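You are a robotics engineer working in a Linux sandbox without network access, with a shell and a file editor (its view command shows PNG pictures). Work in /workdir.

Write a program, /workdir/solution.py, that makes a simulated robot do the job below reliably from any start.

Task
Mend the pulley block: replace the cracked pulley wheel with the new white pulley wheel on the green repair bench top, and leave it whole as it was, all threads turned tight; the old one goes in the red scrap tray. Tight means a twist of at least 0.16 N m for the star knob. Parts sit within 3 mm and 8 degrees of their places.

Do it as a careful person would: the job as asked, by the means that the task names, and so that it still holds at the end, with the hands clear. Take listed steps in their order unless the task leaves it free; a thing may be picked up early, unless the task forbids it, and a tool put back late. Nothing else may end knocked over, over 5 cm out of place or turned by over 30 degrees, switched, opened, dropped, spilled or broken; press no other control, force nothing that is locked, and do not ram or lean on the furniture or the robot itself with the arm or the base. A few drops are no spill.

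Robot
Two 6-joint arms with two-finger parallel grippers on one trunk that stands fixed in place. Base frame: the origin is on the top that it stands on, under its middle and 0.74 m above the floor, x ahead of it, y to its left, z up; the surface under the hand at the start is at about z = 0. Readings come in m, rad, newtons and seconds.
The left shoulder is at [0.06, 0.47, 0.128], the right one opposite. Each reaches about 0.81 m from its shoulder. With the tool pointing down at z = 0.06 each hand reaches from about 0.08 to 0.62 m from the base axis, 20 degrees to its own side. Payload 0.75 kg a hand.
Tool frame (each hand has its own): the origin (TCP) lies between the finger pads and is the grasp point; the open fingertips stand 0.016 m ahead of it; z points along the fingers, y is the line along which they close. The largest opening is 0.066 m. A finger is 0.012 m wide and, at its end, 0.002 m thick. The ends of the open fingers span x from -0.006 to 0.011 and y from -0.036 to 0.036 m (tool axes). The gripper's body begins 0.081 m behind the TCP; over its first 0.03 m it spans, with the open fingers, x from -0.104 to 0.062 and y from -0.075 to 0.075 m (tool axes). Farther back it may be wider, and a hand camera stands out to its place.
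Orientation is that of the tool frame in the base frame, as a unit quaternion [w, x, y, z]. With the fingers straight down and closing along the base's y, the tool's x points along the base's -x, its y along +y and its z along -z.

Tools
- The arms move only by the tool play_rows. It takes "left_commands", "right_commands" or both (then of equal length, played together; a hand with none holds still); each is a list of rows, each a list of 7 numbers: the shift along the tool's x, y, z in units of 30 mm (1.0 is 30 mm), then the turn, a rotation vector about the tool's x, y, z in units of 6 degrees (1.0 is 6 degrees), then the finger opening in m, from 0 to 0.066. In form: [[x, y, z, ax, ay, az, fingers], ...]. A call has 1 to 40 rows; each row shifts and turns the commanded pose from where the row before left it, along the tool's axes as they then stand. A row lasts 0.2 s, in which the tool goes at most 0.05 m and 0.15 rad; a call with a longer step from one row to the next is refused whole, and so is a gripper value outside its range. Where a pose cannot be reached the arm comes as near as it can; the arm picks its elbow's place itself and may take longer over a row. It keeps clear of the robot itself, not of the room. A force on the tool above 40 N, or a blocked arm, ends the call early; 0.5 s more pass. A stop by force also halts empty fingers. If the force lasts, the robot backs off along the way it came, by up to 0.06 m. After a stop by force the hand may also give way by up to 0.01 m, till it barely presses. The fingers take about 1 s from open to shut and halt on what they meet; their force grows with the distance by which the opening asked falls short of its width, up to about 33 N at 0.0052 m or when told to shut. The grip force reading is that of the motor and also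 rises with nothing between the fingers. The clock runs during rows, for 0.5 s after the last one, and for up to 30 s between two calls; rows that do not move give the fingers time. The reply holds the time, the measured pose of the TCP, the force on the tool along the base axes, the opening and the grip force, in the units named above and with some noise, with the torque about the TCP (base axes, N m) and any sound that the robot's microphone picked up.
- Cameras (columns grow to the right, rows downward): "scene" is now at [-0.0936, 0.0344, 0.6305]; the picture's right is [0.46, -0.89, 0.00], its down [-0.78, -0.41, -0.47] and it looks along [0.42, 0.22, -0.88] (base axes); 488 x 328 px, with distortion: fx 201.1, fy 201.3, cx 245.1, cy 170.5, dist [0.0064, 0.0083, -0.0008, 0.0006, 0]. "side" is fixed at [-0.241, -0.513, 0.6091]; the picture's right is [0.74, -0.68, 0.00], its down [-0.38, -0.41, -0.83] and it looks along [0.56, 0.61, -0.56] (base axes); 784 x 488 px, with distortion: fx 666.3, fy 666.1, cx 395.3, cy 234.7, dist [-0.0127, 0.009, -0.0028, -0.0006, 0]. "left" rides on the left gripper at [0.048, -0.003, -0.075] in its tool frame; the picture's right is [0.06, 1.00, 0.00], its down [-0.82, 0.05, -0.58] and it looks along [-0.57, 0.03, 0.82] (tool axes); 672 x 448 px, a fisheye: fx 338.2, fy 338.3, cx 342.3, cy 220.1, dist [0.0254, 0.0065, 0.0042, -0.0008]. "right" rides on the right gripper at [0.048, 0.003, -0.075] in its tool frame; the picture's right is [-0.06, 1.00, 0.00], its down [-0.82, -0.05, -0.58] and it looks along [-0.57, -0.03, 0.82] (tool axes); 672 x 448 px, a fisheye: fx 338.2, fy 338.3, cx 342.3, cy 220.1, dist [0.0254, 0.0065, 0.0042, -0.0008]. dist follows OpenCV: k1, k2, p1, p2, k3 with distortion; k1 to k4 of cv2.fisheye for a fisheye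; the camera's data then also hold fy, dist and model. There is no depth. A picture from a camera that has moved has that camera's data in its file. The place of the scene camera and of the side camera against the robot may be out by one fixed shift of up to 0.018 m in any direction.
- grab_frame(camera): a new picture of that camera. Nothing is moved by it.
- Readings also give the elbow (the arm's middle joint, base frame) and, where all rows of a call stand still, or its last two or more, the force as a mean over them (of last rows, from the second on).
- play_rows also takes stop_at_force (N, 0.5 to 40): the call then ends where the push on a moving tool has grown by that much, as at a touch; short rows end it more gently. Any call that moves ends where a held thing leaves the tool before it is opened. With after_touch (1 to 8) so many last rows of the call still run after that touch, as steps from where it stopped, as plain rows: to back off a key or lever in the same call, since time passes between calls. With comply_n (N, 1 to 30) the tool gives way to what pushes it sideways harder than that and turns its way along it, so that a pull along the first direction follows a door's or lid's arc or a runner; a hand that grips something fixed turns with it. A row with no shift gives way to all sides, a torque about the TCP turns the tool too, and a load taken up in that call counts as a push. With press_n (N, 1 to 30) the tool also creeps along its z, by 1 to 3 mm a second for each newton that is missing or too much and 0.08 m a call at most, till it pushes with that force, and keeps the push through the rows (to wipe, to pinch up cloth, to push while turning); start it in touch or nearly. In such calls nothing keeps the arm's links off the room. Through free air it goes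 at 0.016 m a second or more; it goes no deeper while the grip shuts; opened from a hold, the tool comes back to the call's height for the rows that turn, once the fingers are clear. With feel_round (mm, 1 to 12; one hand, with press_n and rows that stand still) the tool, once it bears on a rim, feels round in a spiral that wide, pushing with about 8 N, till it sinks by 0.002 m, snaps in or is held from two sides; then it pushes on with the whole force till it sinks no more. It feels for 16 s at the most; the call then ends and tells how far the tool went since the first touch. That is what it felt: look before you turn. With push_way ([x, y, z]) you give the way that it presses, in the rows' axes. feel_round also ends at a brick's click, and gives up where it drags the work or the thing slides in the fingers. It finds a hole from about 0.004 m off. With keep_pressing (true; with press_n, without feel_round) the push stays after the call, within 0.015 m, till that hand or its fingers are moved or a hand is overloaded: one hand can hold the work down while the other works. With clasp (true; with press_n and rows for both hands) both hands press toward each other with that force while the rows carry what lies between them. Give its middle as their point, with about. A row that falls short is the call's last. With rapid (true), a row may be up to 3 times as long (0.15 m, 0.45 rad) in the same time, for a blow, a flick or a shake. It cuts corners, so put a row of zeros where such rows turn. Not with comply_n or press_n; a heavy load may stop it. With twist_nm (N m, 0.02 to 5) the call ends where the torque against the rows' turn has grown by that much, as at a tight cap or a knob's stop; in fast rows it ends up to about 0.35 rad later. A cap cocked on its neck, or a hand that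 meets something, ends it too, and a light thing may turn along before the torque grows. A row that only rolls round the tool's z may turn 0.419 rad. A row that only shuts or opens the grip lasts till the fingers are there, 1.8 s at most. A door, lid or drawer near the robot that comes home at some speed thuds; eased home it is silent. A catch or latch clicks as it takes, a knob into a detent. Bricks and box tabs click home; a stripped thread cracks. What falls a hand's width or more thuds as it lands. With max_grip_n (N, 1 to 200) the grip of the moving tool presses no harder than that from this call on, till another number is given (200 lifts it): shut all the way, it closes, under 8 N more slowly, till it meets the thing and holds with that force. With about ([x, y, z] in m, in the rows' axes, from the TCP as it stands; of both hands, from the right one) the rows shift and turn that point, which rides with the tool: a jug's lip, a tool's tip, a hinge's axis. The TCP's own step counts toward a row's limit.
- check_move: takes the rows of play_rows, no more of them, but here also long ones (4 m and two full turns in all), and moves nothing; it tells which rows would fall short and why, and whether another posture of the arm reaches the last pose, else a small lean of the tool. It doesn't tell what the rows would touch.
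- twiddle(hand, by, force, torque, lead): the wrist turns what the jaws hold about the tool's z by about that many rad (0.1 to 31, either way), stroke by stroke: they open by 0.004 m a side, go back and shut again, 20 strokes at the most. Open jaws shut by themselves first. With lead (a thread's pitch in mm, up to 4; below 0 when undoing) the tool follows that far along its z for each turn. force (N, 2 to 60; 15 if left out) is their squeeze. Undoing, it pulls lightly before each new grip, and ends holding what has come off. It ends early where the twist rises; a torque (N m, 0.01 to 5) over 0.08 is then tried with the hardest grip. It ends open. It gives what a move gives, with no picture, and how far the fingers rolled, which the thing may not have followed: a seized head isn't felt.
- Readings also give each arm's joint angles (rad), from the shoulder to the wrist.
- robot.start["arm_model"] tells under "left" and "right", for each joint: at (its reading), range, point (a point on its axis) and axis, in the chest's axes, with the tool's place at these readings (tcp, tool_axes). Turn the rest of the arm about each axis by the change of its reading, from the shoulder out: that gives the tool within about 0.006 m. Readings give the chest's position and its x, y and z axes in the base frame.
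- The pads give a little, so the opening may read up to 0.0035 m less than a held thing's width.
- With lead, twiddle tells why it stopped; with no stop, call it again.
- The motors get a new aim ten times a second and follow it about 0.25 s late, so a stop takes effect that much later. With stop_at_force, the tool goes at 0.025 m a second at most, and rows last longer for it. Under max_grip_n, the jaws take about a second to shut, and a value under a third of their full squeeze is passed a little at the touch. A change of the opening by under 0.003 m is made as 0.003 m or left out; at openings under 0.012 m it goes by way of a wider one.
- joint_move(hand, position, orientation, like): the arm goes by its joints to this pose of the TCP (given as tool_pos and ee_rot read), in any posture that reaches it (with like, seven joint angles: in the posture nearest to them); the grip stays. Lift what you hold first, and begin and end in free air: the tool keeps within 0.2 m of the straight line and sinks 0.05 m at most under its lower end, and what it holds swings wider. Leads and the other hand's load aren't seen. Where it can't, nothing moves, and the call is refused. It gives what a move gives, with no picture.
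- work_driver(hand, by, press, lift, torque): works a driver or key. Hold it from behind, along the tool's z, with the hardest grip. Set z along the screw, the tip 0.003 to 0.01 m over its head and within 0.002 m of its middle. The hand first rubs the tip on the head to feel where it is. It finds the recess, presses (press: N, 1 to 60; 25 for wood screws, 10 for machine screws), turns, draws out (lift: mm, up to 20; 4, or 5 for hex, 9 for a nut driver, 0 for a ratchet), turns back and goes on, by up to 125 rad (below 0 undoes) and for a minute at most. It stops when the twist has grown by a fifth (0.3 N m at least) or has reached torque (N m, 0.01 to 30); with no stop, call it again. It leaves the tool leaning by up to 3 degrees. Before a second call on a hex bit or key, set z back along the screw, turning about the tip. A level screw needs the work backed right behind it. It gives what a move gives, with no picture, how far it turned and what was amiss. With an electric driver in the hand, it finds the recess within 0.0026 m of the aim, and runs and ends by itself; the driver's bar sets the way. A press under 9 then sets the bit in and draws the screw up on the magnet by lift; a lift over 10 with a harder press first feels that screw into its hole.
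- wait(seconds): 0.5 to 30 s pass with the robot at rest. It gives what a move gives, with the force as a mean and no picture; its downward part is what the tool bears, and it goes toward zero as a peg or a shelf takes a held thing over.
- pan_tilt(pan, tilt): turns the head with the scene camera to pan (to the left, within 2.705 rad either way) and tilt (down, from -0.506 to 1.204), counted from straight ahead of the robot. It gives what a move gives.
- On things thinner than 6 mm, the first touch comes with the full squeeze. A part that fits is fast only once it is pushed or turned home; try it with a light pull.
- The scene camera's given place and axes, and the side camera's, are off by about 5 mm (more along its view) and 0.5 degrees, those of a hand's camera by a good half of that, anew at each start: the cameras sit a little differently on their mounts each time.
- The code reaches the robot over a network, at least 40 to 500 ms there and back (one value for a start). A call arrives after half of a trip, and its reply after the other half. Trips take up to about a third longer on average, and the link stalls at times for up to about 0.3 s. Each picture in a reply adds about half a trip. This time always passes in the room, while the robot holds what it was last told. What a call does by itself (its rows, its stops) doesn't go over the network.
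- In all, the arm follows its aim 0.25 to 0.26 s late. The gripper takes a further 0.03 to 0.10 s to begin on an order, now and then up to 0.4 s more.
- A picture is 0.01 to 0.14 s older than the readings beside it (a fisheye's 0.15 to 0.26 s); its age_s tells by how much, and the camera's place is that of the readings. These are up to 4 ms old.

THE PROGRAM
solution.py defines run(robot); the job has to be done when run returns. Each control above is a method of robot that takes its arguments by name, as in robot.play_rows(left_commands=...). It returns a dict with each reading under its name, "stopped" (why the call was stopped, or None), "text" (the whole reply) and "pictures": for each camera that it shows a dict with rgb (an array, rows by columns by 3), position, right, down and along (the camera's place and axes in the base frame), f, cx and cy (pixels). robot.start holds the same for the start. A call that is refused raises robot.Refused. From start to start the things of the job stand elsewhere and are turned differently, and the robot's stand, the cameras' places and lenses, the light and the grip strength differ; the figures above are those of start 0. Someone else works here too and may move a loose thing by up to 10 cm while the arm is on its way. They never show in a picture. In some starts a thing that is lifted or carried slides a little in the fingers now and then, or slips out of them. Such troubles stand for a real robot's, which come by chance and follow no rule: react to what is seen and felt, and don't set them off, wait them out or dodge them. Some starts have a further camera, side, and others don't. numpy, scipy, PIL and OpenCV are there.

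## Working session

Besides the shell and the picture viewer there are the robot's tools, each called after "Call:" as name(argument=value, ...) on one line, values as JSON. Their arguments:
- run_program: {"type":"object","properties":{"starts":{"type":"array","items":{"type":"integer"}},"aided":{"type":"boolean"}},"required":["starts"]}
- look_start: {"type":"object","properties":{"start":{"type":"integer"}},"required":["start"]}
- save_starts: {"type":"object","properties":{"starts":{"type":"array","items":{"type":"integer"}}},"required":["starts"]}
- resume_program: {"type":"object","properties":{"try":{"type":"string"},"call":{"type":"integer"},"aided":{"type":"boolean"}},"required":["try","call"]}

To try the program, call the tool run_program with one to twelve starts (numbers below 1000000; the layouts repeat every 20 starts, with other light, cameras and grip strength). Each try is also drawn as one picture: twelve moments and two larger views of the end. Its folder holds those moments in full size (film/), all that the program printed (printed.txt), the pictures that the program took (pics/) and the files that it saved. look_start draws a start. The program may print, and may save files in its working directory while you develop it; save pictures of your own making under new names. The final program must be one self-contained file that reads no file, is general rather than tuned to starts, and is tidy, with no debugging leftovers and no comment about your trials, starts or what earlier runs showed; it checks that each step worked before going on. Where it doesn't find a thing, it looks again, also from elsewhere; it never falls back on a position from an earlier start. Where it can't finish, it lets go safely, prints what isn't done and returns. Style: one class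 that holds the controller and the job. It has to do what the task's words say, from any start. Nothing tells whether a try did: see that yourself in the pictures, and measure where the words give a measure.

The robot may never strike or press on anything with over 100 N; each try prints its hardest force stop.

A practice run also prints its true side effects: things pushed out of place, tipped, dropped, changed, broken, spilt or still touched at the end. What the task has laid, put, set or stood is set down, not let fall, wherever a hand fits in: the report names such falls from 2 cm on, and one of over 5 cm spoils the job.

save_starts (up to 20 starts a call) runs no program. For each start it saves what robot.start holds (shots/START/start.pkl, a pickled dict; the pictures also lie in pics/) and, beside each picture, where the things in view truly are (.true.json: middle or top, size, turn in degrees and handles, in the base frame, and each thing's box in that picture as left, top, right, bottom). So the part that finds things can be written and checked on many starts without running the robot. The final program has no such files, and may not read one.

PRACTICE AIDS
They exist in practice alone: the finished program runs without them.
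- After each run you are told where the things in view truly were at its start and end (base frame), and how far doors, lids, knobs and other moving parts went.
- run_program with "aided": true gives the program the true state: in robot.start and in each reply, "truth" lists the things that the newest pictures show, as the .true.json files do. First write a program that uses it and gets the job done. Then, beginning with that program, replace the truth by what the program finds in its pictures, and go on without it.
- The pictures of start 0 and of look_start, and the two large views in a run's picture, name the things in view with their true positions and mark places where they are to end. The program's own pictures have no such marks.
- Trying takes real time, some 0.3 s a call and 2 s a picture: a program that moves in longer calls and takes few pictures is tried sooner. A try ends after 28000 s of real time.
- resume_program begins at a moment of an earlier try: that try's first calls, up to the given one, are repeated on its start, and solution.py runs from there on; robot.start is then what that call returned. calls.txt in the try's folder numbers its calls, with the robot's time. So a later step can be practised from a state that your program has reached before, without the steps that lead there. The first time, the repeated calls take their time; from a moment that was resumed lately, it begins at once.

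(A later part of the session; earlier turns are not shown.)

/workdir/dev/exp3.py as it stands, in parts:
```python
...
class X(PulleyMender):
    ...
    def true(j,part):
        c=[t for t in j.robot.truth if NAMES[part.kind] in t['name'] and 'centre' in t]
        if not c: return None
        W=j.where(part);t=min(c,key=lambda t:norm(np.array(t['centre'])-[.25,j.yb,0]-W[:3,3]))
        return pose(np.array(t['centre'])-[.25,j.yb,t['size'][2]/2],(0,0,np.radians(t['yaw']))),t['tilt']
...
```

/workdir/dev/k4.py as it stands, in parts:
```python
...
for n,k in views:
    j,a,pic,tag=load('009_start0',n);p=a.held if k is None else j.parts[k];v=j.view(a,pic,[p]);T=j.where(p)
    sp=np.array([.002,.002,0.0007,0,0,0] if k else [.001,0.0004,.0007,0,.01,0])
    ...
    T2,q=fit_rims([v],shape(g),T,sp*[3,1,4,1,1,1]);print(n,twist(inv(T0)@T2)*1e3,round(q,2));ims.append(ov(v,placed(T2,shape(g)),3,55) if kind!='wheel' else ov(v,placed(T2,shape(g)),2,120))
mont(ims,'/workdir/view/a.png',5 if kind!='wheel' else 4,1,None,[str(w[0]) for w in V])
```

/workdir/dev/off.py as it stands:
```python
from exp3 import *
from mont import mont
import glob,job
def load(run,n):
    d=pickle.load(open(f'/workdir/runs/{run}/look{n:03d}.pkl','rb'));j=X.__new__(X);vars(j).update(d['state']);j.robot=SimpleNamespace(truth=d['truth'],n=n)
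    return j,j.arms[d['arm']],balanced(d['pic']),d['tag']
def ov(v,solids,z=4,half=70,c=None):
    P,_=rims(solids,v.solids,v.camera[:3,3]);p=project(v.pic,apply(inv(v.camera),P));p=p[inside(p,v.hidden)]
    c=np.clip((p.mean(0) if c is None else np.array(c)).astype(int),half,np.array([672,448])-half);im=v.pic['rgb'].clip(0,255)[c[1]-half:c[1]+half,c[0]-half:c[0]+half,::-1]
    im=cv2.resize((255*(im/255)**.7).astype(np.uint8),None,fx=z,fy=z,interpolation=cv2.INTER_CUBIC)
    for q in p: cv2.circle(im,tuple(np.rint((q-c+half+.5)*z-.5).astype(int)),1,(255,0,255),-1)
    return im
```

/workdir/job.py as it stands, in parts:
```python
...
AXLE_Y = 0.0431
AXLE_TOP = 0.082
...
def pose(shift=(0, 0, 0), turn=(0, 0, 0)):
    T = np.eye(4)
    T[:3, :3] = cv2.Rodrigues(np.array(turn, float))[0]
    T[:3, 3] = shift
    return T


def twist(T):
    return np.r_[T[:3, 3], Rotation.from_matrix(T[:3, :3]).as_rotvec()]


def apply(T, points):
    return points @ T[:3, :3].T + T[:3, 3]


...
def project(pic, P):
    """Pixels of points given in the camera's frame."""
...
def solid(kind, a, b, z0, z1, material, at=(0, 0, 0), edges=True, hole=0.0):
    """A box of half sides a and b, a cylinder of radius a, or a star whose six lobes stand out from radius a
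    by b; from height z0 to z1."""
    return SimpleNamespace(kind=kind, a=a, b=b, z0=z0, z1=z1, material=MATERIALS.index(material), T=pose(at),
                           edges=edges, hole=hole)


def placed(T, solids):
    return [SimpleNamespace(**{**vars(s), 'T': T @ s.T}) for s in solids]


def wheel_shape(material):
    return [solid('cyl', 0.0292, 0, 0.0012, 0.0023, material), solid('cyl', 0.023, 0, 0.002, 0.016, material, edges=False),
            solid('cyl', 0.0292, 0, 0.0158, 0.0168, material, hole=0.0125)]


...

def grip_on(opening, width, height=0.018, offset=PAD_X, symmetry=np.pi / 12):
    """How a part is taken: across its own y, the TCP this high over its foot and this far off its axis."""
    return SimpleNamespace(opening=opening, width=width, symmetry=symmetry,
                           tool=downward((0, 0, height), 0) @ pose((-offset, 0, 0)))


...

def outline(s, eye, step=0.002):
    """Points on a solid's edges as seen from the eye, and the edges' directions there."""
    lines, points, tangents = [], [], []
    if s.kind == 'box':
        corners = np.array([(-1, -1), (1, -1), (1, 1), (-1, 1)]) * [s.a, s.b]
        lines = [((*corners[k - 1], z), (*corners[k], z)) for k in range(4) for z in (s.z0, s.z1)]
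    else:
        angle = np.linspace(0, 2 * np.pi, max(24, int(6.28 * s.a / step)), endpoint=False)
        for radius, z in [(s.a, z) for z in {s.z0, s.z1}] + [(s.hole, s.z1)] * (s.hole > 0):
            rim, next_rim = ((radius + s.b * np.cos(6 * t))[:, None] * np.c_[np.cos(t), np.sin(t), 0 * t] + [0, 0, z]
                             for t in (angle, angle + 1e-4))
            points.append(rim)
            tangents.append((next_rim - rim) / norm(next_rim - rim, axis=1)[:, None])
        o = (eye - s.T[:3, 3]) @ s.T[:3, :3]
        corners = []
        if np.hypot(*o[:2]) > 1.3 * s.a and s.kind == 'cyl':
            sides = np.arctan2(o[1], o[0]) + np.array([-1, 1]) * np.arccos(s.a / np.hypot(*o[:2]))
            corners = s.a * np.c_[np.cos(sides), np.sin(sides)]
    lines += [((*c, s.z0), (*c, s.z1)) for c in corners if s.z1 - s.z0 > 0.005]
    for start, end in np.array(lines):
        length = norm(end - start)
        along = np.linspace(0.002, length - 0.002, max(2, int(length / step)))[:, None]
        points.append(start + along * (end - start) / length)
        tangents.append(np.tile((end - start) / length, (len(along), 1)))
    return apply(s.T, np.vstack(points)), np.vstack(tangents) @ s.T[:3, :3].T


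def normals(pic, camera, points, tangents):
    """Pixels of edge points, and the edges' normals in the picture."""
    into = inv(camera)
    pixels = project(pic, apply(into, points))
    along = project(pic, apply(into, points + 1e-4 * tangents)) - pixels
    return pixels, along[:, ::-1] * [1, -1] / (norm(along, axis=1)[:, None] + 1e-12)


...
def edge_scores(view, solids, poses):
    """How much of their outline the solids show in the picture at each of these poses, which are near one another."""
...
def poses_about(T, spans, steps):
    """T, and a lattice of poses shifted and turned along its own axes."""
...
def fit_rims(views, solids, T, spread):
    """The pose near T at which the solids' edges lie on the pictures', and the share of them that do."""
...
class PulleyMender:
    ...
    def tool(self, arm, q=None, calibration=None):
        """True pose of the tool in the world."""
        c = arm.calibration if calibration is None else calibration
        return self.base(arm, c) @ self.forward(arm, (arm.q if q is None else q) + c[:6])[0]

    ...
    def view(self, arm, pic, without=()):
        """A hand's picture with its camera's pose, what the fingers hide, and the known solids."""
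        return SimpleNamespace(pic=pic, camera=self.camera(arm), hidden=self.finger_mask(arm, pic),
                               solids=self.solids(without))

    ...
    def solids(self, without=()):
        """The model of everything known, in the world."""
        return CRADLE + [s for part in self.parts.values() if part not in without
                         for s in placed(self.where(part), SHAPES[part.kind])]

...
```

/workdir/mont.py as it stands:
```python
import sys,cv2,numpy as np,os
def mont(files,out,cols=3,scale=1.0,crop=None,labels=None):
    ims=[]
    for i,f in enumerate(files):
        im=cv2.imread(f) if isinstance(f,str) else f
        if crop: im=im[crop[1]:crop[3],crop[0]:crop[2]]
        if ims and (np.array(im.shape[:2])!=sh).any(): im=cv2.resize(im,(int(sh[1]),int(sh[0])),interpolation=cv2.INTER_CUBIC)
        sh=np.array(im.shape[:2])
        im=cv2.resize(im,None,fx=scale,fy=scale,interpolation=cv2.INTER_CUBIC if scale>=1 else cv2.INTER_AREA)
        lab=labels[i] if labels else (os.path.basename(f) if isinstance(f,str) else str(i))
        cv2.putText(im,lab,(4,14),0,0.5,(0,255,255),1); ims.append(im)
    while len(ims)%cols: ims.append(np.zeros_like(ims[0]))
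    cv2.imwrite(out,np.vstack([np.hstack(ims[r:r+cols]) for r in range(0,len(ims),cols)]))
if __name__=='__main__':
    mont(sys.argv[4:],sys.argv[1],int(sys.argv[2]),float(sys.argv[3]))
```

View /workdir/view/washer.png

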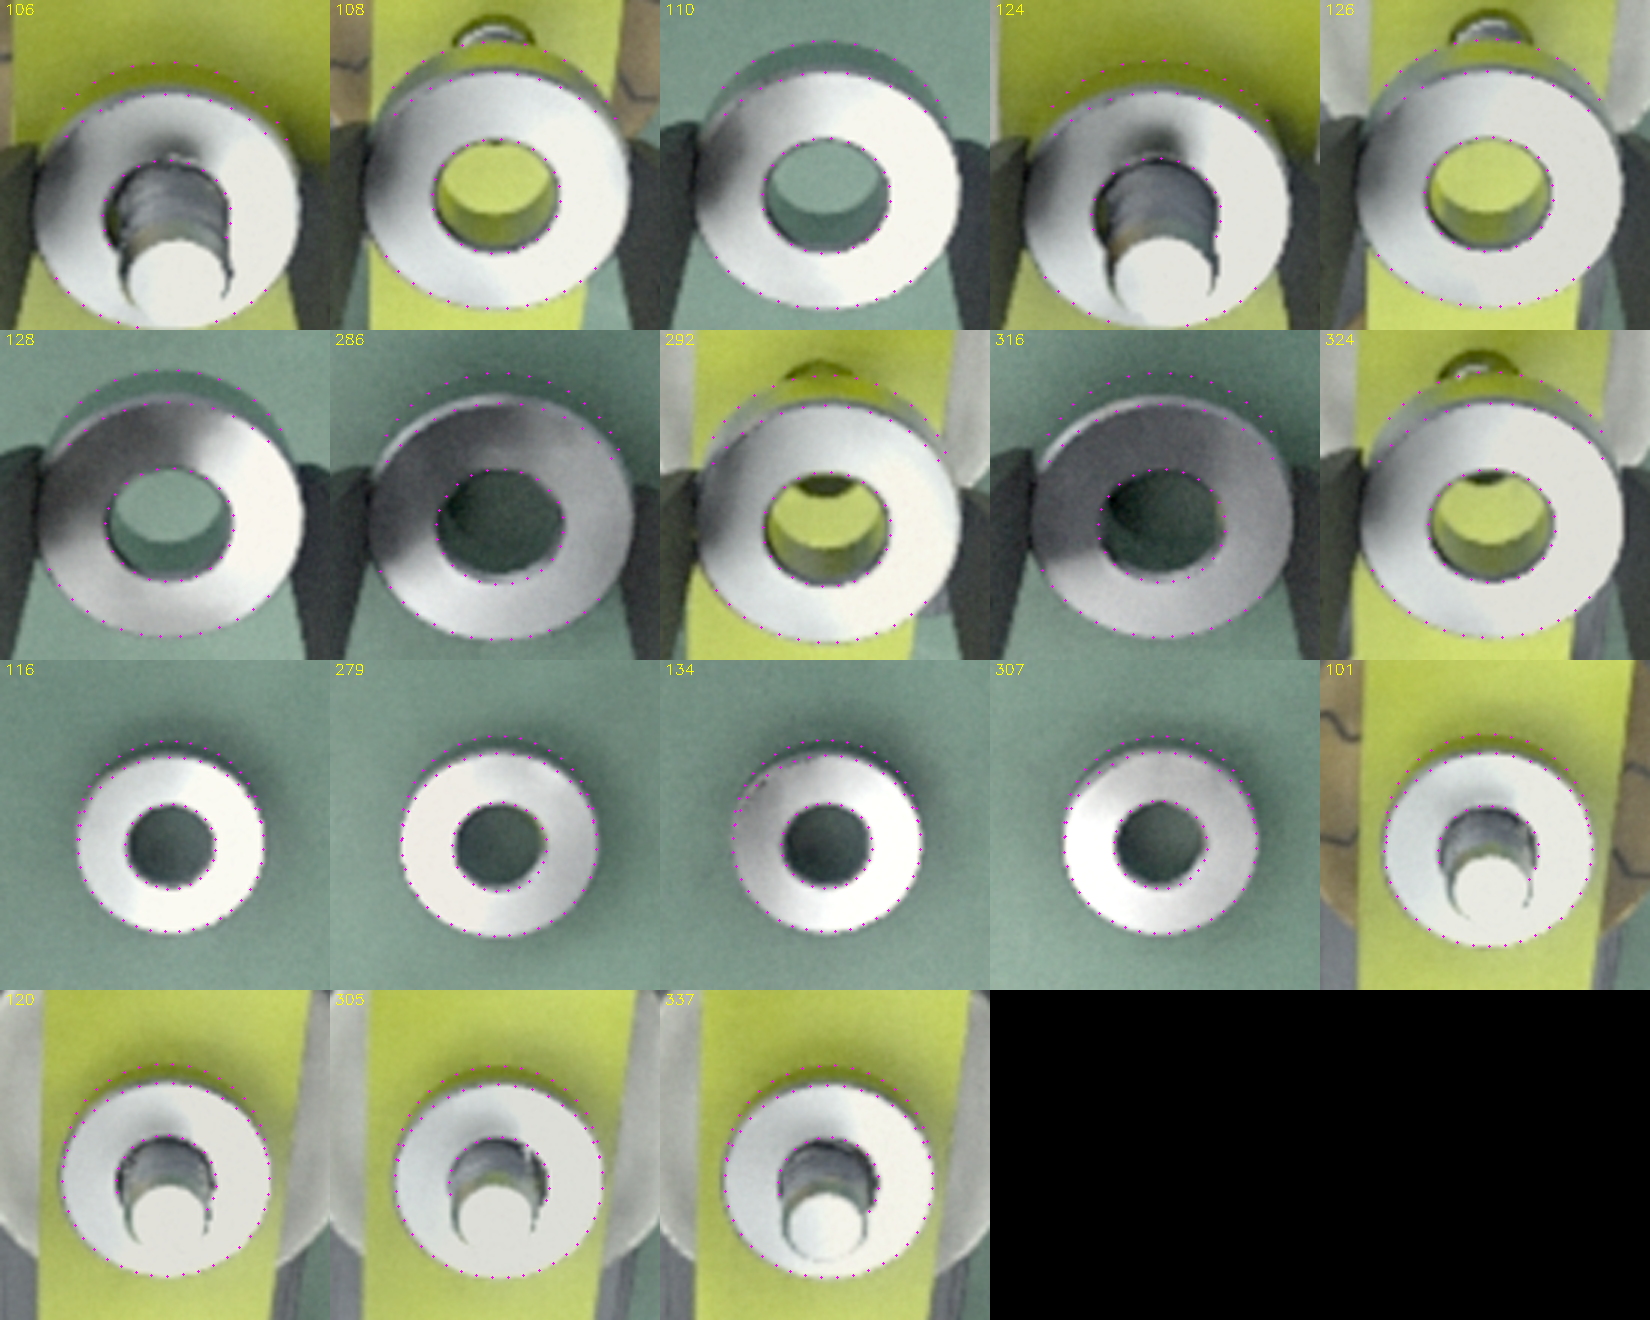

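```bash
cd /workdir && python3 - <<'E'
s=open('job.py').read()
a=s.index("def wheel_shape"); b=s.index("def grip_on")
s=s[:a]+'''def rings(material, *circles, at=(0, 0, 0)):
    """Round edges, each given by its radius and height."""
    return [solid('cyl', radius, 0, z, z, material, at) for radius, z in circles]


def wheel_shape(material):
    return rings(material, (0.0295, 0.0013), (0.0294, 0.0165), (0.0111, 0.0177), (0.0086, 0.0177)) + [
        solid('cyl', 0.029, 0, 0.0013, 0.0023, material, edges=False), solid('cyl', 0.023, 0, 0.002, 0.016, material, edges=False),
        solid('cyl', 0.0292, 0, 0.0155, 0.0164, material, edges=False, hole=0.0125)]


def collar_shape(material, radius):
    return rings(material, (radius, 0.0003), (radius - 0.0004, 0.008), (0.0061, 0.008)) + [
        solid('cyl', radius - 0.0004, 0, 0, 0.0079, material, edges=False, hole=0.0061)]


SHAPES = dict(
    knob=[solid('cyl', 0.0105, 0, 0, 0.016, 'black'), solid('star', 0.0198, 0.0013, 0.0193, 0.0193, 'black'),
          solid('star', 0.0171, 0.0013, 0.027, 0.027, 'black'),
          solid('star', 0.0167, 0.0013, 0.0193, 0.0268, 'black', edges=False)],
    cover=[solid('cyl', 0.0061, 0, 0.008, 0.008, 'lime', (x, 0, 0)) for x in (-AXLE_Y, AXLE_Y)]
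    + [solid('box', 0.09, 0.016, 0.0002, 0.008, 'lime')],
    washer=collar_shape('steel', 0.013), spacer=collar_shape('brass', 0.01),
    wheel=wheel_shape('white'), cracked=wheel_shape('brown'),
    tray=[solid('box', a, b, 0, 0.032, 'red', (x, y, 0)) for k in (-0.061, 0.061)
          for a, b, x, y in ((0.0015, 0.0625, k, 0), (0.0625, 0.0015, 0, k))] + [solid('box', 0.06, 0.06, 0, 0.004, 'red')],
    plate=[solid('box', 0.0179, 0.0899, 0.018, 0.0196, 'lime')])
CRADLE = [solid('box', 0.0302, 0.1022, 0, 0.0116, 'cradle'), solid('box', 0.0265, 0.0985, 0.0116, 0.018, 'cradle')]
for _end in (-1, 1):
    CRADLE += [solid('box', 0.0112, 0.0093, 0, 0.0047, 'cradle', (0, 0.115 * _end, 0)),
               solid('cyl', 0.0045, 0, 0.0047, 0.006, 'white', (0, 0.115 * _end, 0), False)]
    SHAPES['plate'] += [solid('cyl', 0.004, 0, 0.02, 0.054, 'steel', (0, 0.081 * _end, 0), False),
                        solid('cyl', 0.01, 0, 0.02, 0.028, 'brass', (0, AXLE_Y * _end, 0), False),
                        solid('cyl', 0.0049, 0, 0.028, 0.081, 'steel', (0, AXLE_Y * _end, 0)),
                        *rings('steel', (0.0042, AXLE_TOP), at=(0, AXLE_Y * _end, 0))]
FACES = {kind: solids[-1] for kind, solids in SHAPES.items()}
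FACES['knob'] = solid('star', 0.019, 0.0013, 0, 0.026, 'black')
FACES['tray'] = solid('box', 0.0625, 0.0625, 0, 0.026, 'red')


'''+s[b:]
open('job.py','w').write(s)
E
cd dev && cat > k5.py <<'E'
from off import *
ims=[]
for n in map(int,sys.argv[1:]):
    j,a,pic,tag=load('009_start0',n);p=j.parts['plate'];v=j.view(a,pic,[p]);end=np.sign(j.tool(a)[1,3]);T=pose((0,end*AXLE_Y,0))
    own=[solid('cyl',.0049,0,.028,.081,'steel')]+rings('steel',(.0042,.082))
    sp=np.array([.001,0.001,0,0,0,0])
    H=poses_about(T,[.002,.002,0,0,0,0],[.00025]*3+[.05]*3);sc=edge_scores(v,own,H);T1=H[sc.argmax()]
    T2,q=fit_rims([v],own,T1,sp);print(n,round(sc.max(),2),twist(inv(T)@T1)[:3]*1e3,twist(inv(T)@T2)*1e3,round(q,2));
    ims.append(ov(v,placed(T2,own),5,36))
mont(ims,'/workdir/view/a.png',5,1,None,sys.argv[1:])
E
python3 k5.py 101 120 137 157 178 225 248 277 305 337
```

```text
101 0.42 [ 0.5 -0.5  0. ] [ 0.45  0.15 -0.   -0.   -0.    0.  ] 0.43
120 0.45 [1.25 0.   0.  ] [ 1.23 -0.32 -0.    0.   -0.   -0.  ] 0.3
137 0.68 [ 0.5  -0.75  0.  ] [ 0.67 -0.39 -0.   -0.    0.   -0.  ] 0.72
157 0.64 [1. 0. 0.] [ 0.71  0.55 -0.   -0.    0.    0.  ] 0.53
178 0.51 [0.   0.75 0.  ] [ 0.07  0.56  0.   -0.   -0.    0.  ] 0.48
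225 0.45 [ 0.   -0.75  0.  ] [-0.08  0.13 -0.   -0.    0.   -0.  ] 0.66
248 0.47 [-0.25 -0.75  0.  ] [-0.28 -0.2  -0.   -0.   -0.    0.  ] 0.58
277 0.67 [-0.25 -1.25  0.  ] [-0.27 -0.13 -0.   -0.   -0.   -0.  ] 0.75
305 0.48 [-0.25 -1.    0.  ] [-0.26 -0.61 -0.   -0.    0.   -0.  ] 0.5
337 0.52 [ 0.25 -1.25  0.  ] [ 0.22 -1.53  0.    0.    0.    0.  ] 0.42
```

View /workdir/view/a.png

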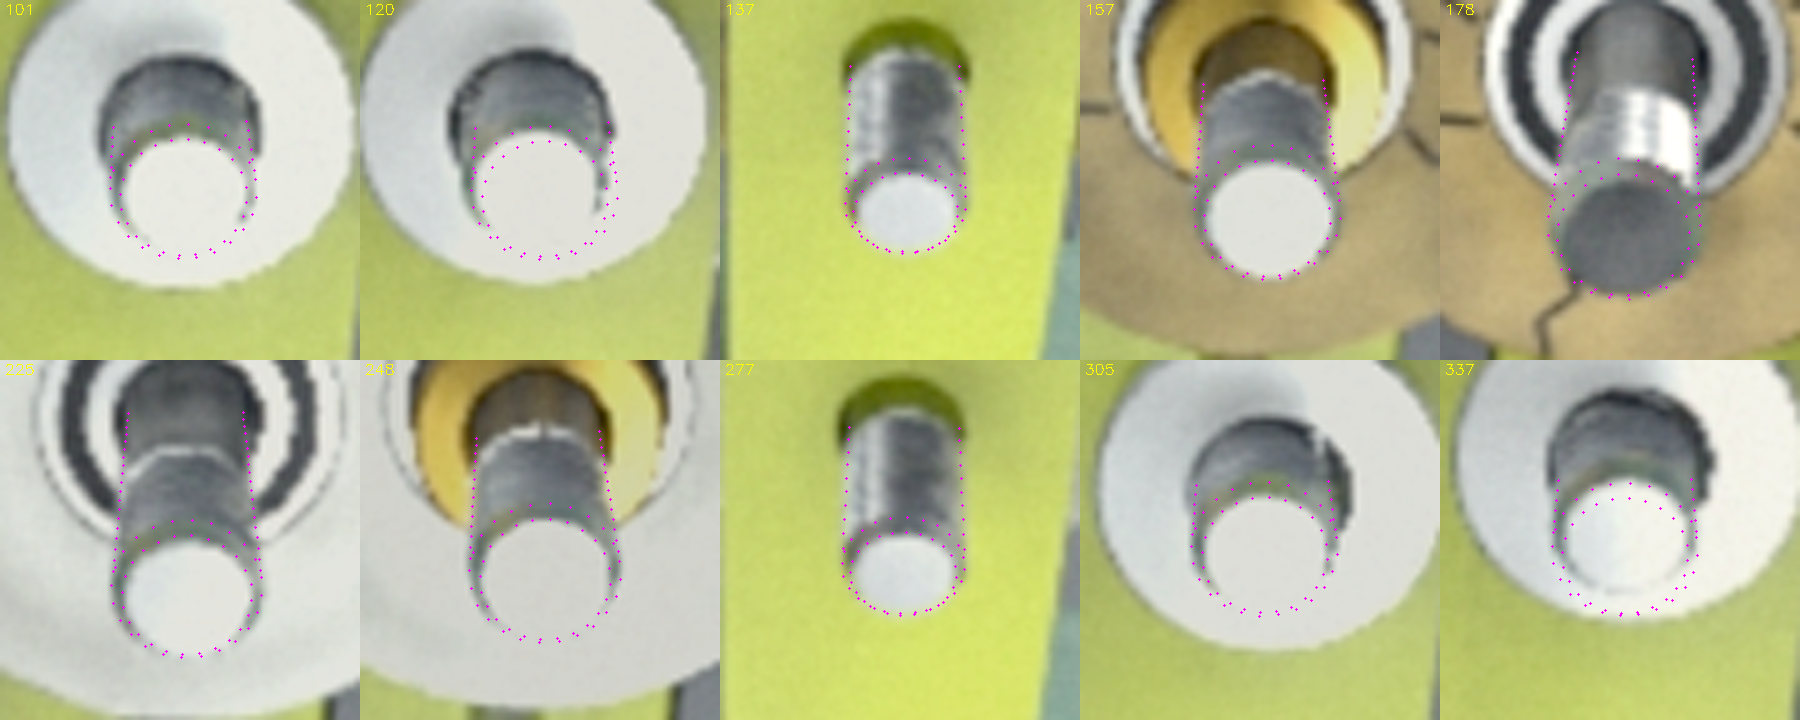

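```bash
cd /workdir && python3 - <<'E'
s=open('job.py').read()
a=s.index("def outline"); b=s.index("def normals")
s=s[:a]+'''def outline(s, eye, step=0.0015):
    """Points on a solid's edges as seen from the eye, and the edges' directions there: a box's twelve edges
    but the short ones, the rim of a flat round solid, or the two sides of a tall one."""
    if s.kind != 'box' and s.z0 == s.z1:
        angle = np.linspace(0, 2 * np.pi, max(30, int(6.28 * s.a / step)), endpoint=False)
        rim, ahead = ((s.a + s.b * np.cos(6 * t))[:, None] * np.c_[np.cos(t), np.sin(t), 0 * t] + [0, 0, s.z1]
                      for t in (angle, angle + 1e-4))
        return apply(s.T, rim), (ahead - rim) / norm(ahead - rim, axis=1)[:, None] @ s.T[:3, :3].T
    if s.kind == 'box':
        corners = np.array([(-1, -1), (1, -1), (1, 1), (-1, 1)]) * [s.a, s.b]
        lines = [((*corners[k - 1], z), (*corners[k], z)) for k in range(4) for z in (s.z0, s.z1)]
    else:
        o = (eye - s.T[:3, 3]) @ s.T[:3, :3]
        sides = np.arctan2(o[1], o[0]) + np.array([-1, 1]) * np.arccos(min(s.a / np.hypot(*o[:2]), 1))
        corners, lines = s.a * np.c_[np.cos(sides), np.sin(sides)], []
    lines += [((*c, s.z0), (*c, s.z1)) for c in corners if s.z1 - s.z0 > 0.005]
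    points, tangents = [], []
    for start, end in np.array(lines):
        length = norm(end - start)
        along = np.linspace(0.002, length - 0.002, max(2, int(length / (1.3 * step))))[:, None]
        points.append(start + along * (end - start) / length)
        tangents.append(np.tile((end - start) / length, (len(along), 1)))
    return apply(s.T, np.vstack(points)), np.vstack(tangents) @ s.T[:3, :3].T


'''+s[b:]
s=s.replace("""knob=[solid('cyl', 0.0105, 0, 0, 0.016, 'black'), solid('star', 0.0198, 0.0013, 0.0193, 0.0193, 'black'),
          solid('star', 0.0171, 0.0013, 0.027, 0.027, 'black'),
""","""knob=[*rings('black', (0.0105, 0)), solid('cyl', 0.0105, 0, 0, 0.016, 'black'),
          solid('star', 0.0198, 0.0013, 0.0193, 0.0193, 'black'), solid('star', 0.0171, 0.0013, 0.027, 0.027, 'black'),
""")
s=s.replace("*rings('steel', (0.0042, AXLE_TOP)","*rings('steel', (0.00425, AXLE_TOP)")
open('job.py','w').write(s)
E
cd dev && cat > k5.py <<'E'
from off import *
ims=[]
for n in map(int,sys.argv[1:]):
    j,a,pic,tag=load('009_start0',n);p=j.parts['plate'];v=j.view(a,pic,[p]);end=np.sign(j.tool(a)[1,3]);T=pose((0,end*AXLE_Y,0))
    own=placed(inv(T),SHAPES['plate'])
    sp=np.array([.001,0.001,0,0,0,0.01])
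    H=poses_about(T,[.002,.002,0,0,0,0],[.0004]*3+[.05]*3);sc=edge_scores(v,[s for s in own if norm(s.T[:2,3])<.01],H);T1=H[sc.argmax()]
    T2,q=fit_rims([v],own,T1,sp);print(n,round(sc.max(),2),twist(inv(T)@T1)[:3]*1e3,twist(inv(T)@T2)*1e3,round(q,2));
    ims.append(ov(v,placed(T2,own),5,36,project(pic,apply(inv(v.camera),apply(T,np.array([0,0,.078]))))))
mont(ims,'/workdir/view/a.png',5,1,None,sys.argv[1:])
E
python3 k5.py 101 120 137 157 178 225 248 277 305 337
```

```text
101 0.48 [1.2 0.4 0. ] [ 0.93  0.34  0.    0.   -0.   -0.  ] 0.5
120 0.53 [1.2 0.4 0. ] [ 0.81  0.3   0.    0.   -0.   -4.97] 0.65
137 0.76 [ 0.8 -0.8  0. ] [ 0.68 -0.24  0.   -0.    0.   -0.79] 0.67
157 0.68 [0.8 0.4 0. ] [ 0.62  0.53 -0.    0.    0.    0.61] 0.78
178 0.5 [0.  0.8 0. ] [-0.08  1.03  0.   -0.    0.   -6.03] 0.67
225 0.48 [0. 0. 0.] [-0.12  0.13 -0.    0.    0.   -2.82] 0.72
248 0.52 [ 0.  -0.8  0. ] [-0.34 -0.18 -0.    0.    0.   -0.03] 0.77
277 0.74 [-0.4 -0.4  0. ] [-0.28  0.03  0.   -0.    0.   -0.23] 0.61
305 0.55 [-0.8 -0.4  0. ] [-0.29 -0.65  0.    0.    0.    0.  ] 0.6
337 0.54 [-0.4 -0.4  0. ] [ 0.01 -0.38  0.   -0.    0.   -0.5 ] 0.76
```

View /workdir/view/a.png

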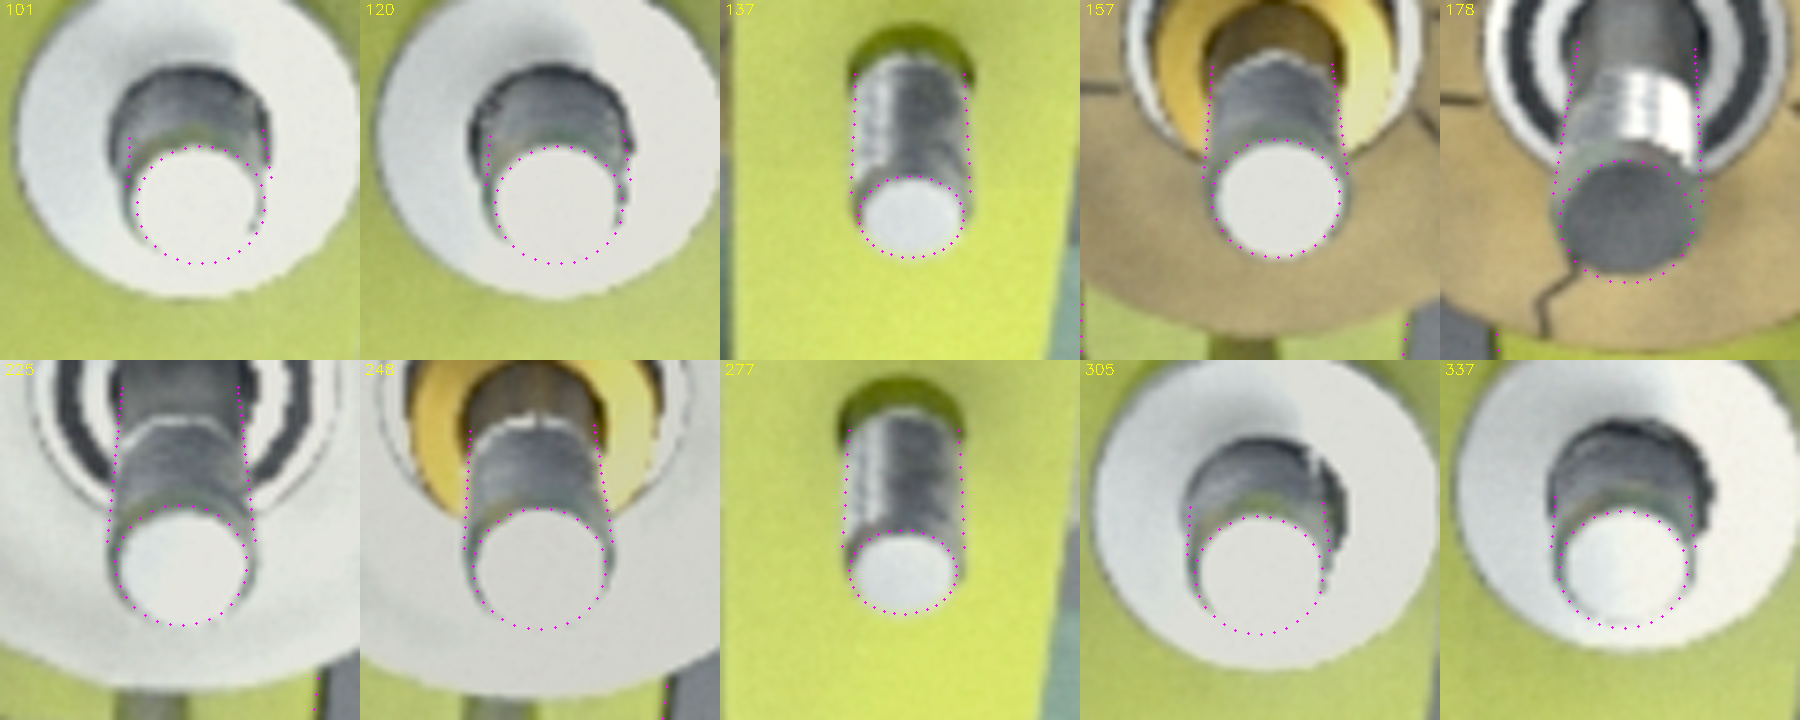

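```bash
cd /workdir && cat runs/009_start0/printed.txt | cut -c1-170 | grep -v "held\|twist" | head -120; ls runs/009_start0 | grep -v "look\|state"
```

```text
  block 5 right True [-10.62   7.16   2.45  28.87  25.64 -79.62] 312 329
  block 7 right True [ 1.68  2.39  0.58  2.78  2.9  -0.74] 261 264
  block 9 right True [-0.76 -1.25 -0.18  0.17 -2.21  1.27] 327 329
  block 11 right True [-0.04 -0.12 -0.02 -1.05 -0.77 -0.99] 301 328
  block 13 right True [-0.04  0.04 -0.16  0.02  0.53 -0.23] 170 174
  block 16 left True [   4.63    2.42    1.14  -39.18    7.03 -102.6 ] 261 317
  block 18 left True [ 1.89 -1.68  1.39  5.15  0.49 -1.55] 254 257
  block 20 left True [-0.27  0.29  0.2   1.41 -0.93 -0.56] 289 328
  block 22 left True [ 0.15  0.02 -0.18  0.62  0.88 -0.31] 314 347
  block 24 left True [-0.18  0.08 -0.58  0.57  0.11 -0.04] 120 130
CHECKPOINT 24 prepared clock 51.1 wall 77
{'tray': array([ -49.81, -205.12]), 'new wheel': array([-84.98, 214.11])} 2644 11081
   49 before grip tcp [ -0.3  -42.3  110.51] w 0.0349 F [0.0, 0.9, 0.2] q6 2.76
   51 gripped [ 0.64  0.   30.66] tcp [ -0.54 -42.2  110.65] w 0.0347 F [0.1, -0.2, -0.1] q6 2.77
   57 set down 1.1 tcp [-113.48  113.63   31.72] w 0.0346 F [-0.9, 3.2, 16.2] q6 -1.01
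   locate 61 ('knob', -1) true-model [-0.13 -0.98  0.5 ] tilt 0
CHECKPOINT 61 0 off ('knob', -1) clock 147.2 wall 273
   84 before grip tcp [  0.61  42.88 102.68] w 0.0349 F [-1.9, 1.2, -0.6] q6 2.69
   86 gripped [-0.16  0.   22.69] tcp [  0.64  42.87 102.69] w 0.0349 F [-0.7, 1.9, -0.2] q6 2.69
   92 set down 0.4 tcp [162.38 197.22  23.13] w 0.0349 F [0.0, 1.7, 8.2] q6 -1.79
   locate 96 ('knob', 1) true-model [-0.18  0.07  0.5 ] tilt 0
CHECKPOINT 96 1 off ('knob', 1) clock 243.6 wall 481
   104 before grip tcp [ -0.01 -47.17  79.67] w 0.0421 F [3.5, -9.1, -0.4] q6 -0.37
   106 gripped [ 4.28  0.   17.73] tcp [ -0.1  -47.34  79.74] w 0.025 F [3.5, -7.7, -0.2] q6 -0.37
   112 set down 0.3 tcp [  6.81 180.78  18.08] w 0.025 F [-0.3, 0.1, 11.2] q6 -0.68
   locate 116 ('washer', -1) true-model [ 0.16 -0.99  0.  ] tilt 0
CHECKPOINT 116 2 off ('washer', -1) clock 271.9 wall 518
   122 before grip tcp [ 0.19 39.42 79.5 ] w 0.0419 F [-0.6, 2.4, -0.1] q6 -0.45
   124 gripped [ 3.96  0.   17.48] tcp [ 0.27 39.11 79.47] w 0.025 F [-1.6, 2.2, 0.8] q6 -0.45
   130 set down 0.4 tcp [ 79.42 192.47  17.9 ] w 0.025 F [0.4, -1.5, 9.3] q6 -0.86
   locate 134 ('washer', 1) true-model [-0.44 -0.34  0.  ] tilt 0
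CHECKPOINT 134 3 off ('washer', 1) clock 295.0 wall 552
   141 before grip tcp [ 0.11 -3.44 70.11] w 0.0481 F [-3.0, 5.7, -1.2] q6 -0.41
   143 gripped [ 3.42  0.   15.69] tcp [ 0.49 -3.48 69.67] w 0.0315 F [-2.4, 5.8, 0.9] q6 -0.41
   149 set down 1.5 tcp [-146.97   39.28   17.18] w 0.0315 F [-0.8, 3.4, 15.6] q6 0.7
   locate 153 cover true-model [-0.71 -0.74  0.  ] tilt 0
CHECKPOINT 153 4 off cover clock 320.9 wall 588
   159 before grip tcp [ -0.46 -47.09  64.68] w 0.0355 F [0.6, -1.5, 2.5] q6 -0.37
   161 gripped [ 4.23  0.   18.08] tcp [ -0.55 -47.33  64.08] w 0.0191 F [-0.5, 2.3, 3.6] q6 -0.37
   167 set down 0.4 tcp [-170.44  155.68   18.46] w 0.0191 F [-0.9, -0.2, 13.6] q6 0.74
   locate 171 ('spacer', -1) true-model [-0.63 -0.56  0.  ] tilt 0
CHECKPOINT 171 5 off ('spacer', -1) clock 345.8 wall 627
   182 before grip tcp [ -1.03 -36.88  47.74] w 0.0661 F [2.9, 8.2, -1.2] q6 -0.36
   184 gripped [ 6.11  0.   20.07] tcp [ -0.86 -37.2   48.13] w 0.0569 F [1.2, 0.6, 0.0] q6 -0.36
   locate 188 tray true-model [-26.19   2.12   0.  ] tilt 0
   locate 190 tray true-model [0. 0. 0.] tilt 0
   193 set down -0.2 tcp [ -74.08 -195.27   23.86] w 0.0569 F [-0.7, 0.1, 7.4] q6 -0.06
CHECKPOINT 197 6 scrap clock 384.6 wall 690
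   locate 200 new wheel true-model [9.98 6.89 0.  ] tilt 0
   locate 202 new wheel true-model [0. 0. 0.] tilt 0
   206 before grip tcp [-73.38 216.9   18.62] w 0.0661 F [2.5, -3.7, -2.0] q6 -0.06
   208 gripped [ 3.76  0.   18.44] tcp [-73.4  217.76  18.47] w 0.0569 F [2.5, -5.2, 1.0] q6 -0.06
   219 threaded 4.9 tcp [ -0.16 -47.69  95.57] w 0.0569 F [1.1, -3.8, 1.6] q6 -0.37
   221 set down -0.4 tcp [ -0.05 -47.51  46.09] w 0.0569 F [0.5, -2.2, 5.1] q6 -0.37
CHECKPOINT 225 7 new clock 424.5 wall 761
   locate 227 ('spacer', -1) true-model [0. 0. 0.] tilt 0
   232 before grip tcp [-173.96  153.55   18.58] w 0.036 F [0.3, -3.3, -2.8] q6 -0.04
   234 gripped [ 4.32  0.   18.7 ] tcp [-174.    153.79   18.73] w 0.0194 F [1.6, -4.1, 0.3] q6 -0.04
   242 threaded 5.4 tcp [ -0.33 -48.34  95.34] w 0.0194 F [2.3, -3.0, 2.6] q6 -0.37
   244 set down -0.3 tcp [ -0.18 -49.41  64.4 ] w 0.0194 F [0.9, -3.6, 8.6] q6 -0.37
CHECKPOINT 248 8 on ('spacer', -1) clock 455.1 wall 830
   locate 250 cover true-model [0. 0. 0.] tilt 0
   256 before grip tcp [-146.7    36.37   19.82] w 0.0484 F [-0.1, 1.0, -3.5] q6 0.69
   258 gripped [ 6.1  0.  20.1] tcp [-146.6    35.94   20.14] w 0.0315 F [0.5, -1.5, -0.2] q6 0.7
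   271 threaded 8.4 tcp [-0.51 -5.74 93.69] w 0.0315 F [-1.6, 0.9, 0.7] q6 -0.41
   273 set down -0.4 tcp [-0.64 -5.75 73.7 ] w 0.0315 F [0.6, -0.9, 11.0] q6 -0.4
CHECKPOINT 277 9 on cover clock 489.4 wall 902
   locate 279 ('washer', -1) true-model [0. 0. 0.] tilt 0
   284 before grip tcp [  9.55 180.56  18.86] w 0.0416 F [-3.3, 3.6, 0.7] q6 0.09
   286 gripped [ 5.82  0.   19.01] tcp [ 10.54 179.32  19.01] w 0.0256 F [-2.7, 3.6, 0.2] q6 0.1
   299 threaded 4.6 tcp [  0.3  -49.13  96.4 ] w 0.0256 F [-0.1, -1.7, 2.8] q6 -0.37
   301 set down 0.3 tcp [  0.28 -49.23  81.37] w 0.0256 F [-0.6, -0.9, 2.5] q6 -0.37
CHECKPOINT 305 10 on ('washer', -1) clock 522.9 wall 965
   locate 307 ('washer', 1) true-model [0. 0. 0.] tilt 0
   314 before grip tcp [ 81.19 192.49  18.67] w 0.0416 F [4.6, -3.2, -2.7] q6 -0.08
   316 gripped [ 3.25  0.   18.79] tcp [ 80.46 192.89  18.8 ] w 0.0256 F [3.7, -2.6, -1.0] q6 -0.08
   331 threaded 7.5 tcp [-0.15 39.5  93.33] w 0.0256 F [0.9, -1.7, 3.1] q6 -0.45
   333 set down -0.4 tcp [ 0.26 39.63 80.38] w 0.0256 F [-0.1, -2.3, 8.8] q6 -0.45
CHECKPOINT 337 11 on ('washer', 1) clock 561.1 wall 1029
   locate 339 ('knob', -1) true-model [0.  0.  0.5] tilt 0
   345 before grip tcp [-112.61  112.58   23.62] w 0.0506 F [1.2, -4.0, -3.9] q6 0.02
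   347 gripped [ 0.24  0.   24.42] tcp [-111.59  113.24   24.43] w 0.0346 F [0.4, -1.8, -0.4] q6 0.02
   361 threaded 2.7 tcp [ -0.14 -42.36 103.68] w 0.0346 F [0.0, -1.3, 13.3] q6 2.77
CHECKPOINT 389 12 on ('knob', -1) clock 666.7 wall 1273
   locate 391 ('knob', 1) true-model [0.  0.  0.5] tilt 0
   394 before grip tcp [161.91 196.72  23.94] w 0.0499 F [1.5, -0.4, 2.2] q6 1.31
   396 gripped [-1.1   0.   21.64] tcp [160.75 196.83  21.65] w 0.0346 F [1.3, 0.0, 4.1] q6 1.31
   411 threaded 1.8 tcp [  0.52  40.74 101.81] w 0.0346 F [-0.6, 2.3, 14.6] q6 2.69
CHECKPOINT 444 13 on ('knob', 1) clock 779.8 wall 1540
calls.txt
film
film.png
pics
printed.txt
solution.py
texts.txt
```

```bash
cd /workdir && sed -n '20,60p;345,392p' runs/009_start0/texts.txt | cut -c1-200; grep twist runs/009_start0/printed.txt
```

```text
20 grab_frame {'camera': 'left'} t=None stopped=None []
21 play_rows {} t=48.2 stopped=None []
22 grab_frame {'camera': 'left'} t=None stopped=None []
23 play_rows {} t=51.1 stopped=None []
24 grab_frame {'camera': 'left'} t=None stopped=None []
25 play_rows {} t=55.6 stopped=None []
26 play_rows {} t=56.6 stopped=None []
27 play_rows {} t=57.5 stopped=None []
28 play_rows {} t=58.6 stopped=None []
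29 play_rows {} t=59.6 stopped=None []
30 play_rows {} t=60.5 stopped=None []
31 grab_frame {'camera': 'left'} t=None stopped=None []
32 play_rows {} t=62.3 stopped=None []
33 play_rows {} t=63.3 stopped=None []
34 play_rows {} t=65.6 stopped=None []
35 play_rows {'max_grip_n': 15} t=70.0 stopped=None []
36 play_rows {} t=74.2 stopped=None []
37 play_rows {'max_grip_n': 15} t=78.6 stopped=None []
38 play_rows {} t=82.4 stopped=None []
39 play_rows {'max_grip_n': 15} t=86.6 stopped=None []
40 play_rows {} t=90.4 stopped=None []
41 play_rows {'max_grip_n': 15} t=94.8 stopped=None []
42 play_rows {} t=99.0 stopped=None []
43 play_rows {'max_grip_n': 15} t=103.2 stopped=None []
44 play_rows {} t=107.0 stopped=None []
45 play_rows {'max_grip_n': 15} t=111.2 stopped=None []
46 play_rows {} t=115.0 stopped=None []
47 play_rows {'max_grip_n': 15} t=119.2 stopped=None []
48 play_rows {} t=123.0 stopped=None []
49 play_rows {'max_grip_n': 15} t=127.2 stopped=None []
50 play_rows {'max_grip_n': 20} t=128.2 stopped=None []
51 grab_frame {'camera': 'left'} t=None stopped=None []
52 play_rows {} t=130.0 stopped=None []
53 grab_frame {'camera': 'left'} t=None stopped=None []
54 play_rows {} t=138.8 stopped=None []
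55 grab_frame {'camera': 'left'} t=None stopped=None []
56 play_rows {} t=141.0 stopped=None []
57 play_rows {} t=142.4 stopped=None []
58 play_rows {} t=143.2 stopped=None []
59 play_rows {} t=145.6 stopped=None []
60 play_rows {} t=147.2 stopped=None []
345 play_rows {} t=571.1 stopped=None []
346 play_rows {'max_grip_n': 20} t=573.0 stopped=None []
347 grab_frame {'camera': 'left'} t=None stopped=None []
348 play_rows {} t=576.8 stopped=None []
349 play_rows {} t=579.4 stopped=None []
350 play_rows {} t=580.4 stopped=None []
351 play_rows {} t=581.4 stopped=None []
352 play_rows {} t=582.4 stopped=None []
353 grab_frame {'camera': 'left'} t=None stopped=None []
354 grab_frame {'camera': 'left'} t=None stopped=None []
355 play_rows {} t=583.7 stopped=None []
356 play_rows {} t=584.7 stopped=None []
357 play_rows {} t=585.7 stopped=None []
358 play_rows {} t=586.7 stopped=None []
359 play_rows {} t=587.7 stopped=None []
360 play_rows {} t=589.1 stopped=None []
361 play_rows {} t=590.6 stopped=None []
362 play_rows {} t=594.2 stopped=None []
363 play_rows {} t=598.8 stopped=None []
364 play_rows {} t=599.8 stopped=None []
365 play_rows {} t=600.8 stopped=None []
366 play_rows {'max_grip_n': 15, 'twist_nm': 0.15} t=605.6 stopped=None []
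367 play_rows {} t=610.2 stopped=None []
368 play_rows {'max_grip_n': 15, 'twist_nm': 0.15} t=615.0 stopped=None []
369 play_rows {} t=618.9 stopped=None []
370 play_rows {'max_grip_n': 15, 'twist_nm': 0.15} t=623.2 stopped=None []
371 play_rows {} t=627.0 stopped=None []
372 play_rows {'max_grip_n': 15, 'twist_nm': 0.15} t=631.5 stopped=None []
373 play_rows {} t=635.2 stopped=None []
374 play_rows {'max_grip_n': 15, 'twist_nm': 0.15} t=639.6 stopped=None []
375 play_rows {} t=643.5 stopped=None []
376 play_rows {'max_grip_n': 15, 'twist_nm': 0.15} t=649.1 stopped=None []
377 play_rows {} t=653.3 stopped=None []
378 play_rows {'max_grip_n': 15, 'twist_nm': 0.15} t=655.5 stopped=None []
379 play_rows {} t=656.5 stopped=None []
380 play_rows {} t=657.5 stopped=None []
381 play_rows {} t=658.5 stopped=None []
382 play_rows {} t=659.5 stopped=None []
383 play_rows {} t=660.5 stopped=None []
384 play_rows {} t=661.5 stopped=None []
385 play_rows {} t=662.5 stopped=None []
386 play_rows {} t=663.5 stopped=None []
387 play_rows {} t=665.1 stopped=None []
388 play_rows {} t=666.7 stopped=None []
389 grab_frame {'camera': 'left'} t=None stopped=None []
390 play_rows {} t=671.1 stopped=None []
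391 grab_frame {'camera': 'left'} t=None stopped=None []
392 play_rows {} t=672.3 stopped=None []
twist 0.11 2.5619071005957763
twist 0.07 2.498003605106389
twist 0.08 2.302320130714506
twist 0.05 2.1029155180999495
twist 0.25 1.9199101805718986
twist 0.24 1.8640519965715825
twist 0.31 1.8118632943264865
twist 0.07 2.490855668271123
twist 0.05 2.2899845430520807
twist 0.04 2.0889755533956
twist 0.05 1.8900140316963192
twist 0.04 1.690843385653963
twist 0.16 1.5061034327646754
twist 0.17 1.4430684711180248
twist 0.2 1.388955219765509
twist 0.25 1.3328966714887296
twist 0.27 1.2808871689282746
twist 0.36 1.223173580277915
```

```bash
cd /workdir && cp job.py dev/job_v3.py && python3 - <<'E'
import pickle,json,glob
s=pickle.load(open('shots/0/start.pkl','rb'));print(s['arm_model']['left']['range'])
for n in (5,14,15,16,9):
    t=json.load(open(glob.glob(f'shots/{n}/pics/*scene.true.json')[0]));t=t if isinstance(t,list) else t['things']
    print(n,[(x['name'],x.get('centre',x.get('top')),x.get('size')) for x in t if not any(k in x['name'] for k in('knob','washer','plate','cradle','cracked'))])
E
cat runs/009_start0/calls.txt | head -5; grep -h "stopped=[^N]" runs/*/texts.txt | cut -c1-400 | head
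```

```text
[[-3.05433, 3.05433], [-1.81514, 1.22173], [0.0, 0.0], [0.03491, 3.10669], [-3.05433, 3.05433], [-1.8326, 2.19911], [-3.05433, 3.05433]]
5 [('white pulley wheel', [0.25, 0.1, 0.037], [0.057, 0.057, 0.018]), ('white pulley wheel', [0.085, 0.223, 0.009], [0.057, 0.057, 0.018]), ('red scrap tray', [0.22, -0.137, 0.004], [0.119, 0.119]), ('pulley leaflet', [0.478, 0.069, 0.133], [0.42, 0.193, 0.265]), ('red scrap tray', [0.22, -0.137, 0.016], [0.125, 0.125, 0.032]), ('tap body', [0.318, -0.312, 0.032], [0.032, 0.067, 0.06]), ('valve stem', [0.23, -0.288, 0.041], [0.019, 0.019, 0.045]), ('valve stem', [0.23, -0.333, 0.041], [0.019, 0.019, 0.045]), ('black gasket', [0.23, -0.374, 0.039], [0.027, 0.027, 0.006])]
14 [('white pulley wheel', [0.25, 0.101, 0.037], [0.057, 0.057, 0.018]), ('white pulley wheel', [0.184, 0.261, 0.009], [0.057, 0.057, 0.018]), ('red scrap tray', [0.254, -0.143, 0.004], [0.119, 0.119]), ('red scrap tray', [0.254, -0.143, 0.016], [0.125, 0.125, 0.032]), ('pulley leaflet', [0.493, -0.023, 0.133], [0.42, 0.193, 0.265]), ('tap body', [0.318, -0.312, 0.032], [0.032, 0.067, 0.06]), ('valve stem', [0.23, -0.287, 0.041], [0.019, 0.019, 0.045]), ('valve stem', [0.23, -0.332, 0.041], [0.019, 0.019, 0.045]), ('black gasket', [0.23, -0.374, 0.039], [0.027, 0.027, 0.006])]
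15 [('white pulley wheel', [0.25, 0.001, 0.037], [0.057, 0.057, 0.018]), ('white pulley wheel', [0.115, 0.176, 0.009], [0.057, 0.057, 0.018]), ('red scrap tray', [0.256, -0.242, 0.004], [0.119, 0.119]), ('pulley leaflet', [0.466, 0.001, 0.133], [0.42, 0.193, 0.265]), ('tap body', [0.318, -0.412, 0.032], [0.032, 0.067, 0.06]), ('tap body', [0.318, -0.492, 0.032], [0.032, 0.067, 0.06]), ('valve stem', [0.23, -0.387, 0.041], [0.019, 0.019, 0.045]), ('valve stem', [0.23, -0.432, 0.041], [0.019, 0.019, 0.045]), ('red scrap tray', [0.256, -0.242, 0.016], [0.125, 0.125, 0.032])]
16 [('white pulley wheel', [0.25, 0.1, 0.037], [0.057, 0.057, 0.018]), ('white pulley wheel', [0.168, 0.225, 0.009], [0.057, 0.057, 0.018]), ('red scrap tray', [0.212, -0.184, 0.004], [0.119, 0.119]), ('red scrap tray', [0.212, -0.184, 0.016], [0.125, 0.125, 0.032]), ('tap body', [0.318, -0.312, 0.032], [0.032, 0.067, 0.06]), ('pulley leaflet', [0.482, 0.024, 0.133], [0.42, 0.193, 0.265]), ('valve stem', [0.23, -0.288, 0.041], [0.019, 0.019, 0.045]), ('valve stem', [0.23, -0.333, 0.041], [0.019, 0.019, 0.045]), ('black gasket', [0.23, -0.374, 0.039], [0.027, 0.027, 0.006])]
9 [('white pulley wheel', [0.25, 0.1, 0.037], [0.057, 0.057, 0.018]), ('white pulley wheel', [0.114, 0.335, 0.009], [0.057, 0.057, 0.018]), ('red scrap tray', [0.169, -0.146, 0.004], [0.119, 0.119]), ('pulley leaflet', [0.499, 0.063, 0.133], [0.42, 0.193, 0.265]), ('tap body', [0.318, -0.312, 0.032], [0.032, 0.067, 0.06]), ('valve stem', [0.23, -0.288, 0.041], [0.019, 0.019, 0.045]), ('red scrap tray', [0.169, -0.146, 0.016], [0.125, 0.125, 0.032]), ('valve stem', [0.23, -0.333, 0.041], [0.019, 0.019, 0.045]), ('black gasket', [0.23, -0.374, 0.039], [0.027, 0.027, 0.006])]
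1 1.4 s pan_tilt
2 1.6 s grab_frame
3 6.3 s play_rows
4 10.6 s play_rows
5 10.6 s grab_frame
39 twiddle {'hand': 'left', 'by': -9, 'force': 15, 'lead': -1.5} t=181.6 stopped=the grip shut on nothing ['fingers rolled: -5.585', 'strokes: 3', 'stopped: the grip shut on nothing']
136 play_rows {} t=243.6 stopped=stopped in row 2 (left hand): the held thing left the tool; the commanded pose is now the measured one ['stopped in row 2 (left hand): the held thing left the tool; the commanded pose is now the measured one']
```

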